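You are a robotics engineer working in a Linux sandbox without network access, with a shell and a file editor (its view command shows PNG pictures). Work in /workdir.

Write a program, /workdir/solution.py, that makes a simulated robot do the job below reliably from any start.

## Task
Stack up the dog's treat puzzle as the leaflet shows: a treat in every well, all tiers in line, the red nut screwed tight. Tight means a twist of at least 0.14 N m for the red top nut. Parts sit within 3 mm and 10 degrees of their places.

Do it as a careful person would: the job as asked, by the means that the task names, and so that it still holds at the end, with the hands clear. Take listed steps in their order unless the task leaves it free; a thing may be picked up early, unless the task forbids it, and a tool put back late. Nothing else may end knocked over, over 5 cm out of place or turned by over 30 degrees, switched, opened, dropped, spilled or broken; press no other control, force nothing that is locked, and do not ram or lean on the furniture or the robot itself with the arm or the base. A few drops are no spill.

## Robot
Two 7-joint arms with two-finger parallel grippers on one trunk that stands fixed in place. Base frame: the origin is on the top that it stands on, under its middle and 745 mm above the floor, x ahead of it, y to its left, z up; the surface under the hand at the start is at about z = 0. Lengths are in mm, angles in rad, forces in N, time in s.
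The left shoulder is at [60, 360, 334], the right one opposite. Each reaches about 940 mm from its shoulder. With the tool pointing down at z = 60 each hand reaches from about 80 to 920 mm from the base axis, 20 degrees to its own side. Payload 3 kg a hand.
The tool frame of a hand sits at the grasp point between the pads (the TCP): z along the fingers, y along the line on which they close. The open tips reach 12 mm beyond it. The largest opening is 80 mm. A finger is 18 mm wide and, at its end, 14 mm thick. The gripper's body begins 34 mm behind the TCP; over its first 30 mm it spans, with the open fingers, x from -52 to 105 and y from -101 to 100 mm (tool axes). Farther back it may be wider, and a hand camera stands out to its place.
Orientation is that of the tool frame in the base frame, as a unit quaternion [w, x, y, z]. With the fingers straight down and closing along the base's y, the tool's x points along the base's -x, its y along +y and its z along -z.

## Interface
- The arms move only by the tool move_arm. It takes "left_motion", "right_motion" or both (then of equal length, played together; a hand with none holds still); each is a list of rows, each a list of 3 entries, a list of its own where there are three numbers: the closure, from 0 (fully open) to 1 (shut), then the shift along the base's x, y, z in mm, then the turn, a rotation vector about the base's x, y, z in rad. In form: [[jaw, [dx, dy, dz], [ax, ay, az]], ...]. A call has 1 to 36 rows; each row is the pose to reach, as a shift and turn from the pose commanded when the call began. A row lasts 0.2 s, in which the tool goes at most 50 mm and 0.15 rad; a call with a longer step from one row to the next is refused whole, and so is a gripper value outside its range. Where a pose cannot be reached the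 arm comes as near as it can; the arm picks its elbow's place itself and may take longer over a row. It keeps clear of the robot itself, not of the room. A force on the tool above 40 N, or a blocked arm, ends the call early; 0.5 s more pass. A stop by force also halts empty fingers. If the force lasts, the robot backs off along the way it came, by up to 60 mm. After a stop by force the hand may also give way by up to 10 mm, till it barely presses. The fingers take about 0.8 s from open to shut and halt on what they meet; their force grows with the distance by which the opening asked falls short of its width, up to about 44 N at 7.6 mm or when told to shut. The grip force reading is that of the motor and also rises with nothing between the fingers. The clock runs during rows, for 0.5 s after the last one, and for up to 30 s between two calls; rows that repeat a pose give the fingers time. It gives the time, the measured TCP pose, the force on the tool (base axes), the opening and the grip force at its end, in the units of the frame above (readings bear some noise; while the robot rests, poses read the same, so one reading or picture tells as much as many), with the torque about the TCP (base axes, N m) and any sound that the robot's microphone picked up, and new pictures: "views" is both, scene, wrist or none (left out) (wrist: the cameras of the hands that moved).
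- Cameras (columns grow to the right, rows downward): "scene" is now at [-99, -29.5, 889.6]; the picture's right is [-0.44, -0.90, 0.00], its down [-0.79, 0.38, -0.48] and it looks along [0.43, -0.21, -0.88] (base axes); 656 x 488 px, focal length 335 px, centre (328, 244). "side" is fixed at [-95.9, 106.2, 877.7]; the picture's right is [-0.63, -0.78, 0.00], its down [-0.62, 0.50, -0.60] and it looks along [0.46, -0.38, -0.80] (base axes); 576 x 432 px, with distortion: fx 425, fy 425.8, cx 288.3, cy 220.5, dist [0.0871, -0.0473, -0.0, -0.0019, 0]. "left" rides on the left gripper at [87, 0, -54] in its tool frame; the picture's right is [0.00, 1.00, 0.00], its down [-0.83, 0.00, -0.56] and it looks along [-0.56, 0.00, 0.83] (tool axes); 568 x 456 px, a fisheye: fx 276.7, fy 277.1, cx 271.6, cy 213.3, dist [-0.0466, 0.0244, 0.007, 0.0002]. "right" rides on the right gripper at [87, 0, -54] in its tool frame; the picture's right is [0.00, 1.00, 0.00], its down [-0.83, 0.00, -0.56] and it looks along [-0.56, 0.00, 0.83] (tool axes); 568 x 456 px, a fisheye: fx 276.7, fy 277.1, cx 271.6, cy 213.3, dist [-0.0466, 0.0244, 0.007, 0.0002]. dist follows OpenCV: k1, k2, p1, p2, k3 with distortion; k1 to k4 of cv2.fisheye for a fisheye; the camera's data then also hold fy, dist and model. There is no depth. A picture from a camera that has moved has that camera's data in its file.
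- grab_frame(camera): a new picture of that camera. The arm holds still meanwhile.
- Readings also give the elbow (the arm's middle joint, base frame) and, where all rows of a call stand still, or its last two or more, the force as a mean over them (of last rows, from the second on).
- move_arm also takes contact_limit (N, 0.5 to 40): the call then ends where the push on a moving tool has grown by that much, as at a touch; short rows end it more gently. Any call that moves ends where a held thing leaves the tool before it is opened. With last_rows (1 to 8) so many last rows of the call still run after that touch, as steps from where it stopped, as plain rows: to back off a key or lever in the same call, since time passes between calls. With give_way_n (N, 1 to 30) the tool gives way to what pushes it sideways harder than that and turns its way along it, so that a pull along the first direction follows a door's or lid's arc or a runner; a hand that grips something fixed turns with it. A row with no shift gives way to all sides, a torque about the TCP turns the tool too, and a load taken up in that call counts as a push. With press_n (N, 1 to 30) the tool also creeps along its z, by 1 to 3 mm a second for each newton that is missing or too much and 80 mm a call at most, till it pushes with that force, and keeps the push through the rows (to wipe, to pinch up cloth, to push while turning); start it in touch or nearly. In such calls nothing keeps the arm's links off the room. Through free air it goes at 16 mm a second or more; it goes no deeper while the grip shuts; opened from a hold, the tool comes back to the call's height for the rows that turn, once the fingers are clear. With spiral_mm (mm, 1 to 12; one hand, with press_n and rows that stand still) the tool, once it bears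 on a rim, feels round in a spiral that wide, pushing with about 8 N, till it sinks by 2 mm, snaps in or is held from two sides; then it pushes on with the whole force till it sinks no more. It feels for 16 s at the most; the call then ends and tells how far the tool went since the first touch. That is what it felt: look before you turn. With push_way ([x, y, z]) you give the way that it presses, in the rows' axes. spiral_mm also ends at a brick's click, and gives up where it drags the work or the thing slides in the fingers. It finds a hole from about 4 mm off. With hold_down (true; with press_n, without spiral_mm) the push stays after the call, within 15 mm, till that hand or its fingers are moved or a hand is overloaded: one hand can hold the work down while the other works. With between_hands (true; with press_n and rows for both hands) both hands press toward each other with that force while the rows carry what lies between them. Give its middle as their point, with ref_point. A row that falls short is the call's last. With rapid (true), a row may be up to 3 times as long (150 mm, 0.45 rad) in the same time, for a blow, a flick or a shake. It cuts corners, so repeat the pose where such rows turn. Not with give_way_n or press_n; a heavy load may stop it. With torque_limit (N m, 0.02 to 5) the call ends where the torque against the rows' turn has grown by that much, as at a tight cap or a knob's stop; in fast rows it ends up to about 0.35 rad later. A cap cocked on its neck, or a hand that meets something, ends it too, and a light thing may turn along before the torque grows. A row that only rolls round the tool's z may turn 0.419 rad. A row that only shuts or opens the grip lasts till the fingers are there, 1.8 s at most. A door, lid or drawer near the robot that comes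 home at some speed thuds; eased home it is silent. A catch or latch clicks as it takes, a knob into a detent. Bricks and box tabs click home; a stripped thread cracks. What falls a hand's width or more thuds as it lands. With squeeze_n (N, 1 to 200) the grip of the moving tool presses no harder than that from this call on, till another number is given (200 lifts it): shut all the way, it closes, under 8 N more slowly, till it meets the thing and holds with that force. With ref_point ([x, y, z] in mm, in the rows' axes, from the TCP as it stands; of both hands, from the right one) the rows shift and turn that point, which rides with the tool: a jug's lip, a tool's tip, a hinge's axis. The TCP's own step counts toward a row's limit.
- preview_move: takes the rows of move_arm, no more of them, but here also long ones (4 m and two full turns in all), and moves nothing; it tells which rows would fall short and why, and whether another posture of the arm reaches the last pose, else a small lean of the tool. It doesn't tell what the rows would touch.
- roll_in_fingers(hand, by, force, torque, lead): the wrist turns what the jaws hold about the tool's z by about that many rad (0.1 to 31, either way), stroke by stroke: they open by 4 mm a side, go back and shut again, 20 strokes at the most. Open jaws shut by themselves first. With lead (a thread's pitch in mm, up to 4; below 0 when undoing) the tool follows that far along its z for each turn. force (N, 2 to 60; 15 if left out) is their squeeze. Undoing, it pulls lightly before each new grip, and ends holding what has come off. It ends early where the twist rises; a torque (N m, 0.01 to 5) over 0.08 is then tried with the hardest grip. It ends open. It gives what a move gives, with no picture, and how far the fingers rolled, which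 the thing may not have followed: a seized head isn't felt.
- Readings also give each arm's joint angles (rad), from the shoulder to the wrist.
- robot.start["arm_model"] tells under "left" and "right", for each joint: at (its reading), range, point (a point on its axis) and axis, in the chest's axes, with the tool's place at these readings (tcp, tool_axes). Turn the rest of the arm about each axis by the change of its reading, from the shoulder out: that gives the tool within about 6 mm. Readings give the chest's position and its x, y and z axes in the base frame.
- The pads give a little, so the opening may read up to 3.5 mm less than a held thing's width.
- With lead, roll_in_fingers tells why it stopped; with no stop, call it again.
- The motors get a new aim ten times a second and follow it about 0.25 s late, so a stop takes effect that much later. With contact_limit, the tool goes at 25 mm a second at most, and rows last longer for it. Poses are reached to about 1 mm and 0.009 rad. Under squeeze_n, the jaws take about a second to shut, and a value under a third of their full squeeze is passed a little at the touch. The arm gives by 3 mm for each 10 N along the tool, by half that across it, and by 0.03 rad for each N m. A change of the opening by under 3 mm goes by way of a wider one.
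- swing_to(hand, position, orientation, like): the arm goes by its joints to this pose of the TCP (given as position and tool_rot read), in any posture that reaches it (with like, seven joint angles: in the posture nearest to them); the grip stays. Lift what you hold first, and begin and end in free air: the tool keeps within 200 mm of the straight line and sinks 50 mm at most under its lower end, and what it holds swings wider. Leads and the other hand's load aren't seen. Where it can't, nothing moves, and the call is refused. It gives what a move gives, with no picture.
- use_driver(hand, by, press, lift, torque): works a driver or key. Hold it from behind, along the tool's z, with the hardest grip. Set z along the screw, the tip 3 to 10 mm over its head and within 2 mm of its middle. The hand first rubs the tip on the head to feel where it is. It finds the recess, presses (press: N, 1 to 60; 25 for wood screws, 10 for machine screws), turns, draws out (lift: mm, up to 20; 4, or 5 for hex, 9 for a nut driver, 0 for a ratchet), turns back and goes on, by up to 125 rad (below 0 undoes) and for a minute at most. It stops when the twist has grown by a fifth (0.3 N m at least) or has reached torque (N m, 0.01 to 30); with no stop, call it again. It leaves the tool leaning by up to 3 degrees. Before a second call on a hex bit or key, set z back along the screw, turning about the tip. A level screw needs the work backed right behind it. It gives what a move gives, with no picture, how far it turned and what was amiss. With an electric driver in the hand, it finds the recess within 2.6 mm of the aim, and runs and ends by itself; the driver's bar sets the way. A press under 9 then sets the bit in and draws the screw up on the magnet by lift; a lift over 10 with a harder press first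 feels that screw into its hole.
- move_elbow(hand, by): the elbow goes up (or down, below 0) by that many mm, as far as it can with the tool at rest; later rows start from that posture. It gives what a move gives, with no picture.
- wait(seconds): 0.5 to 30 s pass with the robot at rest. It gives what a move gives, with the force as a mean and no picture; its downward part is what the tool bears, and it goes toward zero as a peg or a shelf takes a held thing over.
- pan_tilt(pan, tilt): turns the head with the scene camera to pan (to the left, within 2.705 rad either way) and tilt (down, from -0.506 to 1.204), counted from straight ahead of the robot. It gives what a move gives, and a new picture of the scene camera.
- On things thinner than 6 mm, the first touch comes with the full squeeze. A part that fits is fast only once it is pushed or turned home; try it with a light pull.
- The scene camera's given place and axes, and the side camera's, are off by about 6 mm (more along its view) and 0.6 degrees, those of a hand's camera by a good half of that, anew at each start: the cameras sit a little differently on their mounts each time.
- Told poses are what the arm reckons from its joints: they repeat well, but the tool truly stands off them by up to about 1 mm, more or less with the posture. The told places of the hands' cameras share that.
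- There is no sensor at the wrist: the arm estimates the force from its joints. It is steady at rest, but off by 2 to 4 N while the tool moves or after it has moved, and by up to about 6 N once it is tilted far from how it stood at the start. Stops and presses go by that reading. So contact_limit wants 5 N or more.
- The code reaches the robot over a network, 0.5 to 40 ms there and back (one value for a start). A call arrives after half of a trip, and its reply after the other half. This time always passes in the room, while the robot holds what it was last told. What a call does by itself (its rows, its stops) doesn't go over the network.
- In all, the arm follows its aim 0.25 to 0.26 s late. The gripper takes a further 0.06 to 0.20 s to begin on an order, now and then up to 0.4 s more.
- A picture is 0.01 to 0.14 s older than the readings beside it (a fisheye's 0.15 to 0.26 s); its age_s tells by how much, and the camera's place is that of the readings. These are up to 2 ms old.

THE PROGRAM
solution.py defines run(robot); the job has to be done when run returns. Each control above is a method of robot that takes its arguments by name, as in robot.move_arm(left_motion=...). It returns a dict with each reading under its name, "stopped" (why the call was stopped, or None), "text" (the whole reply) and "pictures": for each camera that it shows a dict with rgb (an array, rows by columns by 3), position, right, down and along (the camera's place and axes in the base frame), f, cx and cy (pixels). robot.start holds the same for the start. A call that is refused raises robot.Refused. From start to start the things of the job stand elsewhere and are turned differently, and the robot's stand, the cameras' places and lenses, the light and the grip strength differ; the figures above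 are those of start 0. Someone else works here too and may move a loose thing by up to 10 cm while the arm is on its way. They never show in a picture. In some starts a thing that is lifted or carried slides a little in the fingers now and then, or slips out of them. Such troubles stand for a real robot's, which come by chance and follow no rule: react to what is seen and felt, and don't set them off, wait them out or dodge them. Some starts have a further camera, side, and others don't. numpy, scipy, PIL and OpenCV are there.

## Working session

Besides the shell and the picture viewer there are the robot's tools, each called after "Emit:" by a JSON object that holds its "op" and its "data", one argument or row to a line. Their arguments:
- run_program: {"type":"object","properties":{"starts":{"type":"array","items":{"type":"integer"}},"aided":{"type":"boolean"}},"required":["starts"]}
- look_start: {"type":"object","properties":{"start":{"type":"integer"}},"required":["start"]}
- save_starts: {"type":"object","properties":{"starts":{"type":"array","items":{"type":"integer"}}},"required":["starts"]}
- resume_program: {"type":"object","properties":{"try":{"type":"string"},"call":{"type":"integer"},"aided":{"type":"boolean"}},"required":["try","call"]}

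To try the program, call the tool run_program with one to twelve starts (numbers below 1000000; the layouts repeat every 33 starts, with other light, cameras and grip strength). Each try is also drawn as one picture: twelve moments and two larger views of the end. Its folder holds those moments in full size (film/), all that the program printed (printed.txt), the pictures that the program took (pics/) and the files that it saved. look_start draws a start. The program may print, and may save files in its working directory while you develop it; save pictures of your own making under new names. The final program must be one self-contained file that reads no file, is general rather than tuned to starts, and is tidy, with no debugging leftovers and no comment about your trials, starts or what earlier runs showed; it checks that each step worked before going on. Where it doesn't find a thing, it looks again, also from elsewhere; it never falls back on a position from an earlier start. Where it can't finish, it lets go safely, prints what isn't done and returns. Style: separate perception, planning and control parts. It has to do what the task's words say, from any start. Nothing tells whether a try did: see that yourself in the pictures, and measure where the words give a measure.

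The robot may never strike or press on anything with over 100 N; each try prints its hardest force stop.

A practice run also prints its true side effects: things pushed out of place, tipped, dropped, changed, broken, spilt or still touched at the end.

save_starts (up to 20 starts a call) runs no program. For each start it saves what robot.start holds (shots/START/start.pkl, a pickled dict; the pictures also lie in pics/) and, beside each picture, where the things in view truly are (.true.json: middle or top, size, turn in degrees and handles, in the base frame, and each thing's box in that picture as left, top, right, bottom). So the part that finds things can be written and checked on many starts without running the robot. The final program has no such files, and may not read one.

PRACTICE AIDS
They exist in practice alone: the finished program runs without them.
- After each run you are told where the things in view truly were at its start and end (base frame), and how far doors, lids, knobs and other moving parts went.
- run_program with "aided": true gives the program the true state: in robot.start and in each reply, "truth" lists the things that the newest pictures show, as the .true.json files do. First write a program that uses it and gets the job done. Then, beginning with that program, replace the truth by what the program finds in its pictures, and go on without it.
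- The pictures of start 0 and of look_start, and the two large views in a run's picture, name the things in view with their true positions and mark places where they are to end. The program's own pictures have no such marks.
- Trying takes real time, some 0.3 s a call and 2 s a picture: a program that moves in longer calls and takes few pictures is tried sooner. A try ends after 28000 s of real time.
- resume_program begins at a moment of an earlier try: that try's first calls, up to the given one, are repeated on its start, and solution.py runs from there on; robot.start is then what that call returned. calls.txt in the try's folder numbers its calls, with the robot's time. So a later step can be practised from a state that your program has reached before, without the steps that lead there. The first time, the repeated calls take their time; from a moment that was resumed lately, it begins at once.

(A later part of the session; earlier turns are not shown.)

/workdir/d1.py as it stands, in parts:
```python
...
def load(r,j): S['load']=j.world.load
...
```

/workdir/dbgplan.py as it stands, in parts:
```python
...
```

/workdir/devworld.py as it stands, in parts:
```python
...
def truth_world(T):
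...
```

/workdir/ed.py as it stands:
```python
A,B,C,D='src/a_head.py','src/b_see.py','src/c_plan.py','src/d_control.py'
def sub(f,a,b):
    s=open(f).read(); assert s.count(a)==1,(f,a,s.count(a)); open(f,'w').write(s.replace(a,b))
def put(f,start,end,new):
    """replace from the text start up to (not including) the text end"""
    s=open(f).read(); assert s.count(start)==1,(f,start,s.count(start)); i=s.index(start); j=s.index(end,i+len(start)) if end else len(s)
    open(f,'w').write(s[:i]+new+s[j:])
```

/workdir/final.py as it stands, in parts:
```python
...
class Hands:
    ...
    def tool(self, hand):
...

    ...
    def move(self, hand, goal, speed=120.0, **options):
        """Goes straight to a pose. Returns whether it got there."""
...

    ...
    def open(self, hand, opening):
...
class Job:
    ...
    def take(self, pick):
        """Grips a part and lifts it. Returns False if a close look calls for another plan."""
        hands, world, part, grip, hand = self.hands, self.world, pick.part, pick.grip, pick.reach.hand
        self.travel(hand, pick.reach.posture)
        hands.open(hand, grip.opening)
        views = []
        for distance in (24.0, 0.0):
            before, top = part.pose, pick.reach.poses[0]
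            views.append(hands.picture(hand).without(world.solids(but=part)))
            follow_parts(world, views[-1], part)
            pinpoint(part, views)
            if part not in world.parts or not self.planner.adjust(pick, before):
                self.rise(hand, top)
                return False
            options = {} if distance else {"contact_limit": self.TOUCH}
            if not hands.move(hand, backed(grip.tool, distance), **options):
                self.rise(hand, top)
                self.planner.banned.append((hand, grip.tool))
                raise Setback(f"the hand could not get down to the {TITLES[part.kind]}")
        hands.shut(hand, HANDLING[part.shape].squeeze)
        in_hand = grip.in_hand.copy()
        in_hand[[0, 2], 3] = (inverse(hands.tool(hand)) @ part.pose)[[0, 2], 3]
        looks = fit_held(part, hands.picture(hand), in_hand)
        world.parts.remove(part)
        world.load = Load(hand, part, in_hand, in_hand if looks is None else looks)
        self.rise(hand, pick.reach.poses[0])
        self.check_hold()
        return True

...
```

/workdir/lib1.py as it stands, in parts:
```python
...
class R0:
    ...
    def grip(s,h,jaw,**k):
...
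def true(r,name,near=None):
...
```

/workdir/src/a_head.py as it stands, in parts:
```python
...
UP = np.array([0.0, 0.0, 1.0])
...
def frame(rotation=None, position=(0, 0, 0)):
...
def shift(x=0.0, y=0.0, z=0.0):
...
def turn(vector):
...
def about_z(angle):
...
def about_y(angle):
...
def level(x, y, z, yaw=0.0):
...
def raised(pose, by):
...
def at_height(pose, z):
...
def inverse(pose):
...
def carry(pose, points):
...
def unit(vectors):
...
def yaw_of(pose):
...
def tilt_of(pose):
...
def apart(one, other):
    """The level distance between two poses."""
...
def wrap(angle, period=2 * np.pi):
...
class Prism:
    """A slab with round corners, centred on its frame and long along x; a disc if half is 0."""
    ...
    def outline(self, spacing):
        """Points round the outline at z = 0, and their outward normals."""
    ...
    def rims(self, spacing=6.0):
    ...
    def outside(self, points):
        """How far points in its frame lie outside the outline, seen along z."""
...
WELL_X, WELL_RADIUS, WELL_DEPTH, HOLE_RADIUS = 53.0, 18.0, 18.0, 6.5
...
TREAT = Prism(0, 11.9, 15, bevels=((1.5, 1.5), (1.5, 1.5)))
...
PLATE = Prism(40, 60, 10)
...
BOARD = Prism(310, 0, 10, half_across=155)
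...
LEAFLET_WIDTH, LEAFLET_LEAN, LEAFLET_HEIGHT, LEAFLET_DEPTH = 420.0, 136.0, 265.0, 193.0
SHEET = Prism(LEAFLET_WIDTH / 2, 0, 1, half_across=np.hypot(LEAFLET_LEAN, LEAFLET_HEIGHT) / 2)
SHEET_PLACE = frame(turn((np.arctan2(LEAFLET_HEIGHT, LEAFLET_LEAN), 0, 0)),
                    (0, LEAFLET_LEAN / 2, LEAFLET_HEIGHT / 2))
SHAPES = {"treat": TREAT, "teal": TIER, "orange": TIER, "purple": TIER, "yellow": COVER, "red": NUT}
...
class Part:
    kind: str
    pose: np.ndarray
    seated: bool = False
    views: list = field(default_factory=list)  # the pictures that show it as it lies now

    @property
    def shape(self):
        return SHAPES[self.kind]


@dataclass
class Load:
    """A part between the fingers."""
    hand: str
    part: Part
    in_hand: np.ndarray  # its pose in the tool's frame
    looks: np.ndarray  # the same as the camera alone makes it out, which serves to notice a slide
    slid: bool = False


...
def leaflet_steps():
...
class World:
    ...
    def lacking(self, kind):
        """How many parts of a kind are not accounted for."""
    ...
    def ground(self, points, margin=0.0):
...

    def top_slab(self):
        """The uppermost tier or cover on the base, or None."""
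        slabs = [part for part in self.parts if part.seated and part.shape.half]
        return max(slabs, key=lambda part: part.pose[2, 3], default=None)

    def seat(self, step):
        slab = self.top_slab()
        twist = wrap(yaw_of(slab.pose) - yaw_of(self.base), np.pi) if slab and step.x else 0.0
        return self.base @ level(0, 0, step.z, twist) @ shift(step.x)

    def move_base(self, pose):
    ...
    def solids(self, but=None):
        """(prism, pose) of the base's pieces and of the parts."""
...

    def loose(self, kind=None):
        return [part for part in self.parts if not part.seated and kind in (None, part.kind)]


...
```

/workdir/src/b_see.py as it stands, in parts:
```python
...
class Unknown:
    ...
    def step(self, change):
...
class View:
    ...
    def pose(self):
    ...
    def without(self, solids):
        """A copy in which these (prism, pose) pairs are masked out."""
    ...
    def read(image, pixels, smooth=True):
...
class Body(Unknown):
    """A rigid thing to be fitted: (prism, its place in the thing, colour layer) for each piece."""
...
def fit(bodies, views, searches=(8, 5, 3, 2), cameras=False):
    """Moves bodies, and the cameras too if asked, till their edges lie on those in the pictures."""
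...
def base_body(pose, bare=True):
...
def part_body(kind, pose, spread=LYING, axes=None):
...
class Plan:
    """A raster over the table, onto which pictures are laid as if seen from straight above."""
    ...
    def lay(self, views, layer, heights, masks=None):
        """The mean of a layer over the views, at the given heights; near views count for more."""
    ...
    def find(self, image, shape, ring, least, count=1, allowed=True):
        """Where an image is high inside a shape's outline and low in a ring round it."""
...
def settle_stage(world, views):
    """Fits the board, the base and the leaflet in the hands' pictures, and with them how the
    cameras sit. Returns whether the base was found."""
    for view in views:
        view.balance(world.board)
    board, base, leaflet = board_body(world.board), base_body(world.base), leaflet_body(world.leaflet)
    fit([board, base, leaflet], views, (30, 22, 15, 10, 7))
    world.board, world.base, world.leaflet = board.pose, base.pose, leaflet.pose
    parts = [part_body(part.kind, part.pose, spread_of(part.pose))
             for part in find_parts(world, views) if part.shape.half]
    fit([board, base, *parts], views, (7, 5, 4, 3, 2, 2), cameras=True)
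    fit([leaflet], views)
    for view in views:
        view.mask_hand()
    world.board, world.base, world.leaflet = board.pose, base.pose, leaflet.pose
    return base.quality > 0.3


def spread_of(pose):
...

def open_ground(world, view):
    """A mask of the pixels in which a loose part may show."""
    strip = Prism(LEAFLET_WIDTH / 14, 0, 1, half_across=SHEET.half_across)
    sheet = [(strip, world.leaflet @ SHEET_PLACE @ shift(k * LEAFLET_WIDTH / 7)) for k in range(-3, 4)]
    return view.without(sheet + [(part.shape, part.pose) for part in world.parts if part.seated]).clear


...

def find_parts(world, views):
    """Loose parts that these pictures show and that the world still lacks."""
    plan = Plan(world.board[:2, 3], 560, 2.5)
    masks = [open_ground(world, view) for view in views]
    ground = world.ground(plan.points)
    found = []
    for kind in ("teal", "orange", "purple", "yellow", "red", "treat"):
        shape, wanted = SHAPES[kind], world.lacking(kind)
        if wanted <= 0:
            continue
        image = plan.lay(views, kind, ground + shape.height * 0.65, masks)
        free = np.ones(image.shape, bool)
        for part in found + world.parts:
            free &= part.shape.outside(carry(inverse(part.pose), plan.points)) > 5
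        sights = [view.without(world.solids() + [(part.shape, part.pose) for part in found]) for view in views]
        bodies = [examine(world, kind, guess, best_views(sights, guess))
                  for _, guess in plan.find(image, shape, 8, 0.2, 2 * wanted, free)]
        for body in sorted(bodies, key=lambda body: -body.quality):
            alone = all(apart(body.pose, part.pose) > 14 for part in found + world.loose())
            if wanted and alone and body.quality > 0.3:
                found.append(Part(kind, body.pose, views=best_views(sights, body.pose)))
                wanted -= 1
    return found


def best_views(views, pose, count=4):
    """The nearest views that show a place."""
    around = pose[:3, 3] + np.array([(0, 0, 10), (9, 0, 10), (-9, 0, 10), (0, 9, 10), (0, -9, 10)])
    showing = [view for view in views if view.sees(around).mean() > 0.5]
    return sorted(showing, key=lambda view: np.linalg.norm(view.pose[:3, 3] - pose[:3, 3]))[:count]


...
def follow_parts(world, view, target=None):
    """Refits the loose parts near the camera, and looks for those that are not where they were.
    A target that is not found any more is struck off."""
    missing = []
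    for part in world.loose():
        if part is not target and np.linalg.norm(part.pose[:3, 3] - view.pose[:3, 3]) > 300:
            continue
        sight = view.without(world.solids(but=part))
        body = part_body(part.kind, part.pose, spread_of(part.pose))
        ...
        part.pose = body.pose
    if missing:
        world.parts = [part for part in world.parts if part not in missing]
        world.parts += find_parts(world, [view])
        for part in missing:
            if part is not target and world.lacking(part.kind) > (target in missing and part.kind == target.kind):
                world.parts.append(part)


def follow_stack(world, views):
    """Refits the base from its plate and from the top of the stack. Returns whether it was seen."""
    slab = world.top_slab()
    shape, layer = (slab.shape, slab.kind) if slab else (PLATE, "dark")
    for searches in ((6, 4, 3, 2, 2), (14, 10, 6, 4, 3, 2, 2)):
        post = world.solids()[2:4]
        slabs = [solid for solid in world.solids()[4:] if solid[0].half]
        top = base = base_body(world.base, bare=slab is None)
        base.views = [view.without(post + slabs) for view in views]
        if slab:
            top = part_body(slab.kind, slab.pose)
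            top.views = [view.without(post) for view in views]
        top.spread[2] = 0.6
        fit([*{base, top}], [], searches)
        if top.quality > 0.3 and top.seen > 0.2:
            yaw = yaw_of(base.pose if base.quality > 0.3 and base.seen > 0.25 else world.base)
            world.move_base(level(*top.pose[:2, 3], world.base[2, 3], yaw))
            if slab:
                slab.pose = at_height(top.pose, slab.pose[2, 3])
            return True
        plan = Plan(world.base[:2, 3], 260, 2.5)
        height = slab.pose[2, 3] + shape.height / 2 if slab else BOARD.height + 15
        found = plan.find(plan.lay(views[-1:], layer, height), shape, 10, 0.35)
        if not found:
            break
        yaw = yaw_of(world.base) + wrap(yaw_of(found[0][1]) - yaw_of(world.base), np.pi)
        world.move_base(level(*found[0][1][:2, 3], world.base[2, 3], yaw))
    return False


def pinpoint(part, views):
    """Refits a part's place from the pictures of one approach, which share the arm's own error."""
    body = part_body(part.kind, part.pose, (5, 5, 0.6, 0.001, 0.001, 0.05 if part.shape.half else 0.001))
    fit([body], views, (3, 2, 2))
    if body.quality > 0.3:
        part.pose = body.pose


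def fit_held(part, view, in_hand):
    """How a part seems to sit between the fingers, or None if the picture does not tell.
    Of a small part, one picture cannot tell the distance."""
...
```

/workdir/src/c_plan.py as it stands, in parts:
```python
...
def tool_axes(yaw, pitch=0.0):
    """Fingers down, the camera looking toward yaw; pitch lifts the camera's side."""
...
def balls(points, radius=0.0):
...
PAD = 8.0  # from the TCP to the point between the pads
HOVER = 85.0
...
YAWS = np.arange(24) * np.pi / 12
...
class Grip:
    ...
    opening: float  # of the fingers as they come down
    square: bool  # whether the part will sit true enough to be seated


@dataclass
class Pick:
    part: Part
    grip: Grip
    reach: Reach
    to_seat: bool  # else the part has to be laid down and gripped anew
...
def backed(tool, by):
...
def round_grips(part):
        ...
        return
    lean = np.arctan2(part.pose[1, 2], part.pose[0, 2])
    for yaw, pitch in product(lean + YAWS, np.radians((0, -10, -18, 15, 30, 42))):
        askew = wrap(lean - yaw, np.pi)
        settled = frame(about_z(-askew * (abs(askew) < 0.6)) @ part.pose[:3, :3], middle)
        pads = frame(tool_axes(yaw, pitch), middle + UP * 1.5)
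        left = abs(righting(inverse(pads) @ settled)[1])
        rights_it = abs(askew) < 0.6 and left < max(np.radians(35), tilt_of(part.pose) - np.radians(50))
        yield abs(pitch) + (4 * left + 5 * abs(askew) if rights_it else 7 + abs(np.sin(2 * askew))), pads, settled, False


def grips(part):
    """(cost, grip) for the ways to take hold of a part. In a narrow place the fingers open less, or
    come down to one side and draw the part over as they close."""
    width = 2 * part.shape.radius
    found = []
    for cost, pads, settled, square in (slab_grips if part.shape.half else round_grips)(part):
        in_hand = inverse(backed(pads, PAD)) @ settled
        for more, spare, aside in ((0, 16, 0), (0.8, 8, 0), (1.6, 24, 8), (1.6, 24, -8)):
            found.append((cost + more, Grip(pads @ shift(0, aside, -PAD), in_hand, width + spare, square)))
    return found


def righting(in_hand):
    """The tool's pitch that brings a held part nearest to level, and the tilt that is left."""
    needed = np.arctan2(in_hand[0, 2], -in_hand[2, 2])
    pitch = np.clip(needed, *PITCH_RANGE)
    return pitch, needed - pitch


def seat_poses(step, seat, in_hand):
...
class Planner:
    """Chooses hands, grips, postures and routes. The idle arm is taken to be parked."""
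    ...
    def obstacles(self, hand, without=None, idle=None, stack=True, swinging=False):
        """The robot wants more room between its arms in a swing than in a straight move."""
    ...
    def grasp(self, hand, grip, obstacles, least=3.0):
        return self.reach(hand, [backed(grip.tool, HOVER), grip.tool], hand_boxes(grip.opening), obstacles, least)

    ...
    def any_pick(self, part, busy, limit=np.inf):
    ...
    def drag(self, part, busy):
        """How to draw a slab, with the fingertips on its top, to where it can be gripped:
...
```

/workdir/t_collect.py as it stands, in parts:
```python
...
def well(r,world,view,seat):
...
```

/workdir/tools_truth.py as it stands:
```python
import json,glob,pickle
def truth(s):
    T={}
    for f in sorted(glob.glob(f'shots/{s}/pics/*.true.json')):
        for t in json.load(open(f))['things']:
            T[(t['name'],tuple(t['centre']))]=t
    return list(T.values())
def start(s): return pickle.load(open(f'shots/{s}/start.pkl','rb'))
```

```bash
cd /workdir; python3 - <<'E'
from ed import *
sub(C,'''    square: bool  # whether the part will sit true enough to be seated

''','''    square: bool  # whether the part will sit true enough to be seated
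    plumb: bool = False  # whether the hand comes straight down, and not along its fingers

    def off(self, by):
        """The tool's pose on its way in."""
        return raised(self.tool, by) if self.plumb else backed(self.tool, by)

''')
put(C,"    lean = np.arctan2(part.pose[1, 2], part.pose[0, 2])","def righting",'''    lean = np.arctan2(part.pose[1, 2], part.pose[0, 2])
    places = ((0, 1.5), (4.5, 1.5), (-4.5, 1.5), (0, 6), (0, 12))
    for yaw, pitch, (along, up) in product(lean + YAWS, np.radians((0, -10, -18, 15, 30, 42)), places):
        askew = wrap(lean - yaw, np.pi)
        if up > 2 and abs(askew) < 1.3 or along and abs(askew) > 0.3:
            continue
        settled = frame(about_z(-askew * (abs(askew) < 0.6)) @ part.pose[:3, :3], middle)
        pads = frame(tool_axes(yaw, pitch), middle + about_z(yaw) @ (along, 0, up))
        left = abs(righting(inverse(pads) @ settled)[1])
        rights_it = abs(askew) < 0.6 and left < max(np.radians(35), tilt_of(part.pose) - np.radians(50))
        cost = 4 * left + 5 * abs(askew) if rights_it else 7 + abs(np.sin(2 * askew))
        yield cost + abs(pitch) + (abs(along) + up) / 5, pads, settled, False


def grips(part):
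    """(cost, grip) for the ways to take hold of a part. In a narrow place the fingers open less, or
    come down to one side and draw the part over as they close."""
    width = 2 * part.shape.radius
    found = []
    for cost, pads, settled, square in (slab_grips if part.shape.half else round_grips)(part):
        in_hand = inverse(backed(pads, PAD)) @ settled
        for more, spare, aside in ((0, 16, 0), (0.8, 8, 0), (1.6, 24, 8), (1.6, 24, -8)):
            found.append((cost + more, Grip(pads @ shift(0, aside, -PAD), in_hand, width + spare, square)))
        if abs(pads[2, 0]) > 0.3:
            found.append((cost + 1, Grip(backed(pads, PAD), in_hand, width + 10, square, plumb=True)))
    return found


''')
sub(C,"[backed(grip.tool, HOVER), grip.tool]","[grip.off(HOVER), grip.tool]")
sub(D,"hands.move(hand, backed(grip.tool, distance), **options)","hands.move(hand, grip.off(distance), **options)")
E
cat > t_map.py <<'E'
import sys,time,numpy as np
for f in ('src/a_head.py','src/c_plan.py','devworld.py','dbgplan.py'): exec(compile(open(f).read(),f,'exec'))
from tools_truth import truth,start
np.set_printoptions(precision=0,suppress=True,linewidth=200)
def full(s,n=9):
    w=truth_world(truth(s)); w.parts=[]
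    for st in leaflet_steps()[:n]: w.parts.append(Part(st.kind,w.seat(st),True))
    return w
if __name__=='__main__':
    kind=sys.argv[1]; sh=SHAPES[kind]; w=full(7,9 if kind=='treat' else 12); P=Planner(start(7),w); O=P.obstacles('left'); low=O.balls[O.balls[:,2]-O.balls[:,3]<30]
    for y in eval(sys.argv[2]):
        row=''
        for x in range(-420,401,15):
            c=carry(w.board,(x,y,0)); c[2]=w.ground(c)+sh.height/2
            g=(np.linalg.norm(low[:,:2]-c[:2],axis=1)-low[:,3]).min()-sh.radius
            if g<-5 or PLATE.outside(carry(inverse(w.base),c))<sh.radius or carry(inverse(w.leaflet),c)[1]>0 and abs(carry(inverse(w.leaflet),c)[0])<210: row+='#'; continue
            if g>90 and abs(x)<330: row+=' '; continue
            p=Part(kind,level(*c)); w.parts.append(p); k=P.any_pick(p,'left')
            row+='.' if k and k.cost<12 else 'o' if k else 'd' if len(sys.argv)>3 and P.drag(p,'left') else 'X'; w.parts.remove(p)
        print(f'{y:5d}',row,flush=True)
E
export OMP_NUM_THREADS=1; timeout 560 python3 t_map.py treat 'range(195,-70,-15)' > p0.txt & timeout 560 python3 t_map.py treat 'range(-75,-361,-15)' > p1.txt; wait; cat p0.txt p1.txt
```

```text
  195 .......     ......X#############################.......
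  180 .......     .....XX#############################.......
  165 .......     .....XX########............................
  -75 ##Xo...o.      ......###############......        .....
  -90 ###Xo....      ......##############.......        .....
 -105 ###Xo..o..     .......#############......         .....
 -120 ###X......      ......X###########.......         .....
 -135 ###o......      ........XXXXXooo.........         .....
```

```bash
cd /workdir; python3 - <<'E'
from ed import *
# ---------- things
sub(A,"""    looks: np.ndarray  # the same as the camera alone makes it out, which serves to notice a slide
    slid: bool = False
""","""    square: bool  # whether it sits true enough to be seated
    sightings: list = field(default_factory=list)  # its pose in the tool's frame, by each picture so far
""")
sub(A,'''    def top_slab(self):''','''    def support(self, points):
        """The height at which a small part would rest: on the ground, the base or a slab."""
        heights = self.ground(points)
        for shape, pose in self.solids():
            if shape.half:
                over = shape.outside(carry(inverse(pose), points)) < 0
                heights = np.maximum(heights, over * (pose[2, 3] + shape.height / 2))
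        return heights

    def top_slab(self):''')
sub(A,'''    def seat(self, step):
        slab = self.top_slab()
        twist = wrap(yaw_of(slab.pose) - yaw_of(self.base), np.pi) if slab and step.x else 0.0
        return self.base @ level(0, 0, step.z, twist) @ shift(step.x)
''','''    def twist(self):
        """How far the uppermost slab is out of line with the base."""
        slab = self.top_slab()
        return wrap(yaw_of(slab.pose) - yaw_of(self.base), np.pi) if slab else 0.0

    def seat(self, step):
        return self.base @ level(0, 0, step.z, self.twist() if step.x else 0.0) @ shift(step.x)
''')
sub(A,'''    def loose(self, kind=None):''','''    def post(self):
        return self.solids()[2:4]

    def occluders(self, foot, but=None):
        """The solids that may hide something whose foot is at this height."""
        return [(shape, pose) for shape, pose in self.solids(but) if pose[2, 3] + shape.height / 2 > foot + 3]

    def loose(self, kind=None):''')
sub(A,'''    @property
    def shape(self):
        return SHAPES[self.kind]
''','''    @property
    def shape(self):
        return SHAPES[self.kind]

    @property
    def foot(self):
        return carry(self.pose, self.shape.rims())[:, 2].min()
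''')
# ---------- perception
put(B,"def open_ground(world, view):","def best_views",'''def open_ground(world, view, kind):
    """A mask of the pixels in which a loose part of this kind may show."""
    strip = Prism(LEAFLET_WIDTH / 14, 0, 1, half_across=SHEET.half_across)
    sheet = [(strip, world.leaflet @ SHEET_PLACE @ shift(k * LEAFLET_WIDTH / 7)) for k in range(-3, 4)]
    alike = [(part.shape, part.pose) for part in world.parts if {part.kind, kind} <= {"treat", "orange"}]
    return view.without(sheet + alike).clear


def lowered(world, shape, pose):
    """The pose moved up or down till the part rests on the board or the table."""
    skin = carry(pose, shape.skin(3))
    return shift(z=-(skin[:, 2] - world.ground(skin)).min()) @ pose


def leaning_body(world, kind, guess, downhill, angle):
    shape = SHAPES[kind]
    axes = np.stack([np.cross(UP, downhill), -downhill, UP], 1)
    pose = frame(turn(axes[:, 0] * angle) @ about_z(yaw_of(guess)), guess[:3, 3])
    spread = (30, 30, 3, 0.1, 0.1, 0.5) if shape.half else (30, 30, 1, 0.08, 0.03, 0.5)
    return part_body(kind, lowered(world, shape, pose), spread, axes)


def examine(world, kind, guess, views, floor=None):
    """The best fit of a part near a guess: flat, leaning on the board's edge or on another thing,
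    or on its side."""
    shape = SHAPES[kind]
    middle, steps = guess[:3, 3], np.eye(3)[:2]
    outward = unit(np.r_[world.off_board(middle + steps) - world.off_board(middle - steps), 0])
    off_board = world.off_board(carry(guess, shape.outline(4)[0]))
    floors = {BOARD.height * (off_board < 0).any(), BOARD.height * (world.off_board(middle) < 6)}
    if not shape.half:
        floor = world.support(middle * (1, 1, 0)) if floor is None else floor
        floors = floors | {float(floor)} if floor < 25 else {float(floor)}
    searches = (9, 6, 4, 3, 2) if shape.half else (6, 4, 3, 2)

    def best_of(bodies, lowest=np.inf):
        for body in bodies:
            fit([body], views, searches)
        resting = [body for body in bodies if Part(kind, body.pose).foot < lowest]
        return sorted(resting, key=lambda body: -body.quality)[:1]

    flat, = best_of([part_body(kind, level(*middle[:2], z + shape.height / 2, yaw_of(guess))) for z in floors])
    others = []
    if np.abs(off_board).min() < 8:
        angles = (0.12, 0.28) if shape.half else (0.42, 0.6)
        others += best_of([leaning_body(world, kind, guess, outward, angle) for angle in angles], lowest=3.5)
    if not shape.half:  # what has tipped off the board has its top outward
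        yaws = np.arctan2(outward[1], outward[0]) + np.radians(np.arange(-75, 76, 30))
        others += best_of([part_body(kind, level(*middle[:2], floor + shape.radius, yaw) @ frame(about_y(np.pi / 2)))
                           for yaw in yaws])
    elif max(body.quality for body in [flat, *others]) < 0.6:
        others += best_of([leaning_body(world, kind, guess, way * about_z(yaw_of(guess))[:, axis], angle)
                           for axis, angle in ((0, 0.13), (0, 0.25), (1, 0.35)) for way in (1, -1)], lowest=15)
    return max([flat, *others], key=lambda body: body.quality * (1.08 if body is flat else 1.0))


def find_parts(world, views):
    """Adds to the world the loose parts that it lacks, as far as these pictures show them."""
    plan = Plan(world.board[:2, 3], 560, 2.5)
    for kind in ("teal", "orange", "purple", "yellow", "red", "treat"):
        shape = SHAPES[kind]
        if not world.lacking(kind):
            continue
        floor = world.ground if shape.half else world.support
        masks = [open_ground(world, view, kind) for view in views]
        image = plan.lay(views, kind, floor(plan.points) + shape.height * 0.65, masks)
        found = []
        for _, guess in plan.find(image, shape, 8, 0.2, 2 * world.lacking(kind) + 1):
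            hiding = world.occluders(floor(guess[:3, 3]) + 15 * bool(shape.half))
            sights = best_views([view.without(hiding) for view in views], guess)
            found.append((examine(world, kind, guess, sights), sights))
        for body, sights in sorted(found, key=lambda pair: -pair[0].quality):
            alone = all(np.linalg.norm((body.pose - part.pose)[:3, 3]) > 14 for part in world.parts)
            if world.lacking(kind) and alone and body.quality > 0.3:
                world.parts.append(Part(kind, body.pose, views=sights))


''')
sub(B,'''    parts = [part_body(part.kind, part.pose, spread_of(part.pose))
             for part in find_parts(world, views) if part.shape.half]
''','''    find_parts(world, views, ("teal", "orange", "purple", "yellow"))
    parts = [part_body(part.kind, part.pose, spread_of(part.pose)) for part in world.parts]
''')
sub(B,'''    world.board, world.base, world.leaflet = board.pose, base.pose, leaflet.pose
    return base.quality > 0.3''','''    world.board, world.base, world.leaflet, world.parts = board.pose, base.pose, leaflet.pose, []
    return base.quality > 0.3''')
sub(B,'def find_parts(world, views):','def find_parts(world, views, kinds=("teal", "orange", "purple", "yellow", "red", "treat")):')
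sub(B,'''    for kind in ("teal", "orange", "purple", "yellow", "red", "treat"):
        shape = SHAPES[kind]
        if not''','''    for kind in kinds:
        shape = SHAPES[kind]
        if not''')
sub(B,"sight = view.without(world.solids(but=part))","sight = view.without(world.occluders(part.foot, but=part))")
sub(B,'''    if missing:
        world.parts = [part for part in world.parts if part not in missing]
        world.parts += find_parts(world, [view])
        for part in missing:
            if part is not target and world.lacking(part.kind) > (target in missing and part.kind == target.kind):
                world.parts.append(part)
''','''    world.parts = [part for part in world.parts if part not in missing]
    find_parts(world, [view])
    for part in missing:
        if part is not target and world.lacking(part.kind) > (target in missing and part.kind == target.kind):
            world.parts.append(part)
''')
put(B,"def follow_stack(world, views):",None,'''def follow_stack(world, views):
    """Refits the base from its plate and from the top of the stack. Returns whether it was seen."""
    slab, before = world.top_slab(), world.base
    shape, layer = (slab.shape, slab.kind) if slab else (PLATE, "dark")
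    for searches in ((6, 4, 3, 2, 2), (14, 10, 6, 4, 3, 2, 2)):
        slabs = [(part.shape, part.pose) for part in world.parts if part.shape.half]
        top = base = base_body(world.base, bare=slab is None)
        base.views = [view.without(world.post() + slabs) for view in views]
        if slab:
            top = part_body(slab.kind, slab.pose)
            top.views = [view.without(world.post()) for view in views]
        top.spread[2] = 0.6
        fit([base, top] if slab else [base], [], searches)
        if top.quality > 0.3 and top.seen > 0.2:
            yaw = yaw_of(base.pose if base.quality > 0.3 and base.seen > 0.25 else world.base)
            world.move_base(level(*top.pose[:2, 3], world.base[2, 3], yaw))
            if slab:
                slab.pose = at_height(top.pose, slab.pose[2, 3])
            return True
        plan = Plan(world.base[:2, 3], 160, 2.5)
        height = slab.pose[2, 3] + shape.height / 2 if slab else BOARD.height + 15
        for _, found in plan.find(plan.lay(views[-1:], layer, height), shape, 10, 0.35):
            yaw = yaw_of(world.base) + wrap(yaw_of(found) - yaw_of(world.base), np.pi)
            world.move_base(level(*found[:2, 3], world.base[2, 3], yaw))
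    world.move_base(before)
    return False


def pinpoint(part, views):
    """Refits a part's place from the pictures of one approach, which share the arm's own error."""
    body = part_body(part.kind, part.pose, (5, 5, 0.6, 0.001, 0.001, 0.05 if part.shape.half else 0.001))
    fit([body], views, (3, 2, 2))
    if body.quality > 0.3:
        part.pose = body.pose


def follow_load(load, view):
    """Refits how the load sits between the fingers. One picture cannot tell how far off a small
    part is, so one that has slid no longer counts as sitting true."""
    slab = bool(load.part.shape.half)
    spread = (6, 1.5, 3, 0.005, 0.1, 0.01) if slab else (5, 2, 0.01, 0.001, 0.001, 0.001)
    near, far = (part_body(load.part.kind, view.tool @ load.in_hand, spread, view.tool[:3, :3]) for _ in range(2))
    fit([near], [view], (6, 4, 3, 2))
    fit([far], [view], (25, 16, 10, 6, 4, 3, 2))
    body = far if far.quality > near.quality + 0.1 else near
    if body.quality < 0.3:
        return
    seen = inverse(view.tool) @ body.pose
    if slab or abs(seen[0, 3] - load.in_hand[0, 3]) > 3.5:
        load.in_hand, load.square, load.sightings = seen, load.square and slab, []
        return
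    load.sightings.append(seen)
    load.in_hand = load.in_hand + (seen - load.in_hand) / (len(load.sightings) + np.array([[1], [0], [1], [1]]))


def fit_disc(views, seat, radius, z, layer):
    """The seat, shifted to where the pictures show a level disc at height z over it; or None."""
    body = Body([(Prism(0, radius, 0.01), shift(z=z), layer)], seat, (5, 5, 0.01, 0.001, 0.001, 0.001))
    fit([body], views, (8, 6, 4, 3, 2))
    return body.pose if body.quality > 0.55 else None


def fit_well(views, seat):
    """A treat's seat, refitted from the rim of its well."""
    found = fit_disc(views, seat, WELL_RADIUS, WELL_DEPTH - TREAT.height / 2, "shade")
    return seat if found is None or apart(found, seat) > 3 else found


def fit_treat_in_well(views, seat):
    """The pose of the treat that lies flat in a well, or None."""
    return fit_disc(views, seat, TREAT.radius - 0.6, TREAT.height / 2, "light")


def fit_nut_on_stud(views, seat):
    """The pose of the nut that sits on the stud, at whatever height; or None."""
    bodies = [part_body("red", raised(seat, z), (0.5, 0.5, 6, 0.001, 0.001, 0.001)) for z in (0, 6, 12)]
    for body in bodies:
        fit([body], views, (7, 5, 3, 2))
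    body = max(bodies, key=lambda body: body.quality)
    return body.pose if body.quality > 0.35 and apart(body.pose, seat) < 4 else None
''')
E
grep -n "def drag" -B2 -A3 src/c_plan.py; grep -n "DRAG_OPENING" src/*
```

```text
458-        return min(picks, key=lambda pick: pick.cost, default=None)
459-
460:    def drag(self, part, busy):
461-        """How to draw a slab, with the fingertips on its top, to where it can be gripped:
462-        the way down and the level shift; or None."""
463-        world, pose, shape = self.world, part.pose, part.shape
src/c_plan.py:168:DRAG_OPENING = 36.0
src/c_plan.py:493:                ends = [self.grasp(touch[0], Grip(tool, None, DRAG_OPENING, False), obstacles)
src/d_control.py:279:        hands.open(hand, DRAG_OPENING)
```

```bash
cd /workdir && ls && wc -l src/*.py && cat src/a_head.py && cat build.sh ed.py
```

```text
__pycache__
a_self.py
a_self2.py
all.txt
build.sh
cam.py
collect.py
colstat.py
cur.py
d1.py
d2.py
d3.py
dbgplan.py
devlog.py
devsee.py
devworld.py
ed.py
exp_self.py
final.py
geo1.py
geo2.py
kin0.py
kin1.py
lg.py
lib0.py
lib1.py
mont.py
ovl.py
p0.txt
p1.txt
pall.sh
pics
plantest.py
pp.sh
rp.py
runs
shots
showlog.py
solution.py
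src
start0
t_cal.py
t_collect.py
t_ev.py
t_map.py
t_nut.py
t_ovl.py
t_stage.py
t_survey.py
t_treat.py
tools_truth.py
v
z.py
  310 src/a_head.py
  580 src/b_see.py
  632 src/c_plan.py
  420 src/d_control.py
 1942 total
"""Stacks the dog's treat puzzle on its base and screws the red nut tight.

Lengths are in mm and angles in rad. A pose is a 4 x 4 matrix, in the robot's base frame unless
it says otherwise. The file has four parts: the things, perception, planning and control.
"""
import copy
from dataclasses import dataclass, field
from functools import cache
from itertools import product

import cv2
import numpy as np
from scipy.ndimage import gaussian_filter1d, maximum_filter
from scipy.spatial.distance import cdist
from scipy.spatial.transform import Rotation

HANDS = ("left", "right")
UP = np.array([0.0, 0.0, 1.0])
CAMERA_PLACE, CAMERA_AXIS = np.array([87.0, 0, -54]), np.array([-0.56, 0, 0.83])  # in the tool's frame


# ======================================================================================
# Geometry and the things of the job
# ======================================================================================

def frame(rotation=None, position=(0, 0, 0)):
    pose = np.eye(4)
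    if rotation is not None:
        pose[:3, :3] = rotation
    pose[:3, 3] = position
    return pose


def shift(x=0.0, y=0.0, z=0.0):
    return frame(None, (x, y, z))


def turn(vector):
    return Rotation.from_rotvec(vector).as_matrix()


def turn_between(start, end):
    """The rotation vector, in base axes, that takes one pose's axes to another's."""
    return Rotation.from_matrix(end[:3, :3] @ start[:3, :3].T).as_rotvec()


def about_z(angle):
    c, s, o = np.cos(angle), np.sin(angle), np.zeros(np.shape(angle))
    return np.stack([c, -s, o, s, c, o, o, o, o + 1], -1).reshape(np.shape(angle) + (3, 3))


def about_y(angle):
    c, s, o = np.cos(angle), np.sin(angle), np.zeros(np.shape(angle))
    return np.stack([c, o, s, o, o + 1, o, -s, o, c], -1).reshape(np.shape(angle) + (3, 3))


def level(x, y, z, yaw=0.0):
    return frame(about_z(yaw), (x, y, z))


def raised(pose, by):
    return shift(z=by) @ pose


def at_height(pose, z):
    return raised(pose, z - pose[2, 3])


def inverse(pose):
    return frame(pose[:3, :3].T, -pose[:3, :3].T @ pose[:3, 3])


def carry(pose, points):
    return np.asarray(points, float) @ pose[:3, :3].T + pose[:3, 3]


def unit(vectors):
    return vectors / np.maximum(np.linalg.norm(vectors, axis=-1, keepdims=True), 1e-9)


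def yaw_of(pose):
    return np.arctan2(pose[1, 0], pose[0, 0])


def tilt_of(pose):
    return np.arccos(np.clip(pose[2, 2], -1, 1))


def apart(one, other):
    """The level distance between two poses."""
    return np.linalg.norm(one[:2, 3] - other[:2, 3])


def wrap(angle, period=2 * np.pi):
    return (angle + period / 2) % period - period / 2


@dataclass(frozen=True)
class Prism:
    """A slab with round corners, centred on its frame and long along x; a disc if half is 0."""
    half: float  # of the straight stretch along x
    radius: float
    height: float
    openings: tuple = ()  # (x, radius) of the wells and holes in its top
    half_across: float = 0.0
    bevels: tuple = ((0, 0), (0, 0))  # (inset, height) at its foot and at its top

    def profile(self):
        """(inset, z) of each rim, from the foot up."""
        (foot_inset, foot), (top_inset, top) = self.bevels
        end = self.height / 2
        return [*dict.fromkeys([(foot_inset, -end), (0, foot - end), (0, end - top), (top_inset, end)])]

    def outline(self, spacing):
        """Points round the outline at z = 0, and their outward normals."""
        count = 2 * max(4, round(np.pi * self.radius / spacing / 2))
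        angles = (np.arange(count) + 0.5) * np.pi / count - np.pi / 2
        normals = [np.stack([np.cos(angles), np.sin(angles), 0 * angles], 1)]
        points = [normals[0] * self.radius + np.sign(normals[0]) * (self.half, self.half_across, 0)]
        for axis, half, beside in ((0, self.half, self.half_across), (1, self.half_across, self.half)):
            count = int(2 * half / spacing)
            along = half * (1 - (2 * np.arange(count) + 1) / max(count, 1))
            normals.append(np.tile(np.eye(3)[1 - axis], (count, 1)))
            points.append(np.outer(along, np.eye(3)[axis]) + normals[-1] * (beside + self.radius))
        points, normals = np.vstack(points), np.vstack(normals)
        return np.vstack([points, -points]), np.vstack([normals, -normals])

    def rims(self, spacing=6.0):
        points = self.outline(spacing)[0]
        return np.vstack([points + UP * self.height / 2, points - UP * self.height / 2])

    def outside(self, points):
        """How far points in its frame lie outside the outline, seen along z."""
        x, y = np.abs(points[..., 0]) - self.half, np.abs(points[..., 1]) - self.half_across
        return np.hypot(np.maximum(x, 0), np.maximum(y, 0)) + np.minimum(np.maximum(x, y), 0) - self.radius

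    def skin(self, spacing=6.0):
        """Points on the rims, round the waist and over both faces."""
        xs = np.arange(-self.half - self.radius, self.half + self.radius, spacing * 1.5)
        grid = np.array([(x, y, 0.0) for x in xs for y in xs])
        face = grid[self.outside(grid) < -2]
        lift = UP * self.height / 2
        return np.vstack([self.rims(spacing), self.outline(spacing)[0], face + lift, face - lift])


WELL_X, WELL_RADIUS, WELL_DEPTH, HOLE_RADIUS = 53.0, 18.0, 18.0, 6.5
WELLS = ((-WELL_X, WELL_RADIUS), (WELL_X, WELL_RADIUS))
TREAT = Prism(0, 11.9, 15, bevels=((1.5, 1.5), (1.5, 1.5)))
TIER = Prism(53, 27, 22, WELLS + ((0, HOLE_RADIUS),))
COVER = Prism(53, 27, 14, ((0, HOLE_RADIUS),))
NUT = Prism(0, 17.3, 22.5, bevels=((2.5, 3), (3.8, 5.2)))
NUT_PITCH = 1.25

# The base's frame lies in the middle of its underside.
PLATE = Prism(40, 60, 10)
BOSS = Prism(53, 27, 24, WELLS)
POST = Prism(0, 6, 79)
STUD = Prism(0, 4, 14)
BOSS_TOP = PLATE.height + BOSS.height
POST_TOP = BOSS_TOP + POST.height + STUD.height
BASE = ((PLATE, shift(z=PLATE.height / 2)),
        (BOSS, shift(z=BOSS_TOP - BOSS.height / 2)),
        (POST, shift(z=BOSS_TOP + POST.height / 2)),
        (STUD, shift(z=POST_TOP - STUD.height / 2)))

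# The board's frame lies in the middle of its top.
BOARD = Prism(310, 0, 10, half_across=155)

# The leaflet's frame lies in the middle of its lower edge, with y toward its back.
LEAFLET_WIDTH, LEAFLET_LEAN, LEAFLET_HEIGHT, LEAFLET_DEPTH = 420.0, 136.0, 265.0, 193.0
SHEET = Prism(LEAFLET_WIDTH / 2, 0, 1, half_across=np.hypot(LEAFLET_LEAN, LEAFLET_HEIGHT) / 2)
SHEET_PLACE = frame(turn((np.arctan2(LEAFLET_HEIGHT, LEAFLET_LEAN), 0, 0)),
                    (0, LEAFLET_LEAN / 2, LEAFLET_HEIGHT / 2))

SHAPES = {"treat": TREAT, "teal": TIER, "orange": TIER, "purple": TIER, "yellow": COVER, "red": NUT}
TITLES = {"treat": "treat", "teal": "teal tier", "orange": "orange tier", "purple": "purple tier",
          "yellow": "yellow cover", "red": "red nut"}


@dataclass(eq=False)
class Part:
    kind: str
    pose: np.ndarray
    seated: bool = False
    views: list = field(default_factory=list)  # the pictures that show it as it lies now

    @property
    def shape(self):
        return SHAPES[self.kind]

    @property
    def foot(self):
        return carry(self.pose, self.shape.rims())[:, 2].min()


@dataclass
class Load:
    """A part between the fingers."""
    hand: str
    part: Part
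    in_hand: np.ndarray  # its pose in the tool's frame
    square: bool  # whether it sits true enough to be seated
    sightings: list = field(default_factory=list)  # its pose in the tool's frame, by each picture so far


@dataclass(frozen=True)
class Step:
    """One picture of the leaflet: a kind of part, and its middle in the base's frame."""
    kind: str
    x: float
    z: float


def leaflet_steps():
    steps, top = [], BOSS_TOP
    for kind in ("teal", "orange", "purple", "yellow"):
        steps += [Step("treat", x, top - WELL_DEPTH + TREAT.height / 2) for x in (-WELL_X, WELL_X)]
        steps.append(Step(kind, 0.0, top + SHAPES[kind].height / 2))
        top += SHAPES[kind].height
    return steps + [Step("red", 0.0, top + NUT.height / 2)]


@dataclass
class World:
    """What is known of the things on the table."""
    board: np.ndarray
    base: np.ndarray
    leaflet: np.ndarray
    parts: list = field(default_factory=list)
    load: Load = None

    def lacking(self, kind):
        """How many parts of a kind are not accounted for."""
        known = self.parts + ([self.load.part] if self.load else [])
        return sum(step.kind == kind for step in leaflet_steps()) - sum(part.kind == kind for part in known)

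    def off_board(self, points):
        """How far points lie outside the board's outline; below 0 over it."""
        return BOARD.outside(carry(inverse(self.board), points))

    def ground(self, points, margin=0.0):
        return np.where(self.off_board(points) < margin, BOARD.height, 0.0)

    def support(self, points):
        """The height at which a small part would rest: on the ground, the base or a slab."""
        heights = self.ground(points)
        for shape, pose in self.solids():
            if shape.half:
                over = shape.outside(carry(inverse(pose), points)) < 0
                heights = np.maximum(heights, over * (pose[2, 3] + shape.height / 2))
        return heights

    def top_slab(self):
        """The uppermost tier or cover on the base, or None."""
        slabs = [part for part in self.parts if part.seated and part.shape.half]
        return max(slabs, key=lambda part: part.pose[2, 3], default=None)

    def twist(self):
        """How far the uppermost slab is out of line with the base."""
        slab = self.top_slab()
        return wrap(yaw_of(slab.pose) - yaw_of(self.base), np.pi) if slab else 0.0

    def seat(self, step):
        return self.base @ level(0, 0, step.z, self.twist() if step.x else 0.0) @ shift(step.x)

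    def move_base(self, pose):
        for part in self.parts:
            if part.seated:
                part.pose = pose @ inverse(self.base) @ part.pose
        self.base = pose

    def solids(self, but=None):
        """(prism, pose) of the base's pieces and of the parts."""
        return ([(shape, self.base @ place) for shape, place in BASE]
                + [(part.shape, part.pose) for part in self.parts if part is not but])

    def post(self):
        return self.solids()[2:4]

    def occluders(self, foot, but=None):
        """The solids that may hide something whose foot is at this height."""
        return [(shape, pose) for shape, pose in self.solids(but) if pose[2, 3] + shape.height / 2 > foot + 3]

    def loose(self, kind=None):
        return [part for part in self.parts if not part.seated and kind in (None, part.kind)]


FINGER_REACH = 12.0
FULL_OPENING = 80.0
HAND_BOXES = np.array([  # lowest and highest corner, in the tool's frame
    [(-24, -102, -108), (24, 102, -34)],  # body
    [(-56, -17, -85), (-24, 17, -47)],  # plug
    [(68, -16, -90), (106, 16, -48)],  # camera
    [(24, -12, -110), (70, 12, -78)],  # its stalk
    [(-44, -44, -170), (44, 44, -104)],  # wrist
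    [(-28, -100, -160), (28, 100, -104)],  # its handle and cable
], float)
BOX_CORNERS = np.array([(i, j, k) for i in (0, 1) for j in (0, 1) for k in (0, 1)])


def hand_boxes(opening):
    side = opening / 2
    fingers = [[(-9, side, -6), (9, side + 14.5, FINGER_REACH)],
               [(-11, side, -34), (11, side + 26, -6)]]
    mirrored = [[(low[0], -high[1], low[2]), (high[0], -low[1], high[2])] for low, high in fingers]
    return np.concatenate([fingers, mirrored, HAND_BOXES])


def box_corners(boxes):
    return np.stack([boxes[:, BOX_CORNERS[:, i], i] for i in range(3)], -1)
#!/bin/bash
# build.sh [final] | build.sh RUN CALL
cd /workdir
cat src/a_head.py src/b_see.py src/c_plan.py src/d_control.py > final.py
if [ "$1" = final ]; then cp final.py solution.py; else cat final.py devlog.py > solution.py; fi
if [ -n "$2" ]; then echo "_REPLAY=('$1',$2)" >> solution.py; fi
python3 -m py_compile solution.py; python3 -m pyflakes final.py 2>/dev/null
A,B,C,D='src/a_head.py','src/b_see.py','src/c_plan.py','src/d_control.py'
def sub(f,a,b):
    s=open(f).read(); assert s.count(a)==1,(f,a,s.count(a)); open(f,'w').write(s.replace(a,b))
def put(f,start,end,new):
    """replace from the text start up to (not including) the text end"""
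    s=open(f).read(); assert s.count(start)==1,(f,start,s.count(start)); i=s.index(start); j=s.index(end,i+len(start)) if end else len(s)
    open(f,'w').write(s[:i]+new+s[j:])
```

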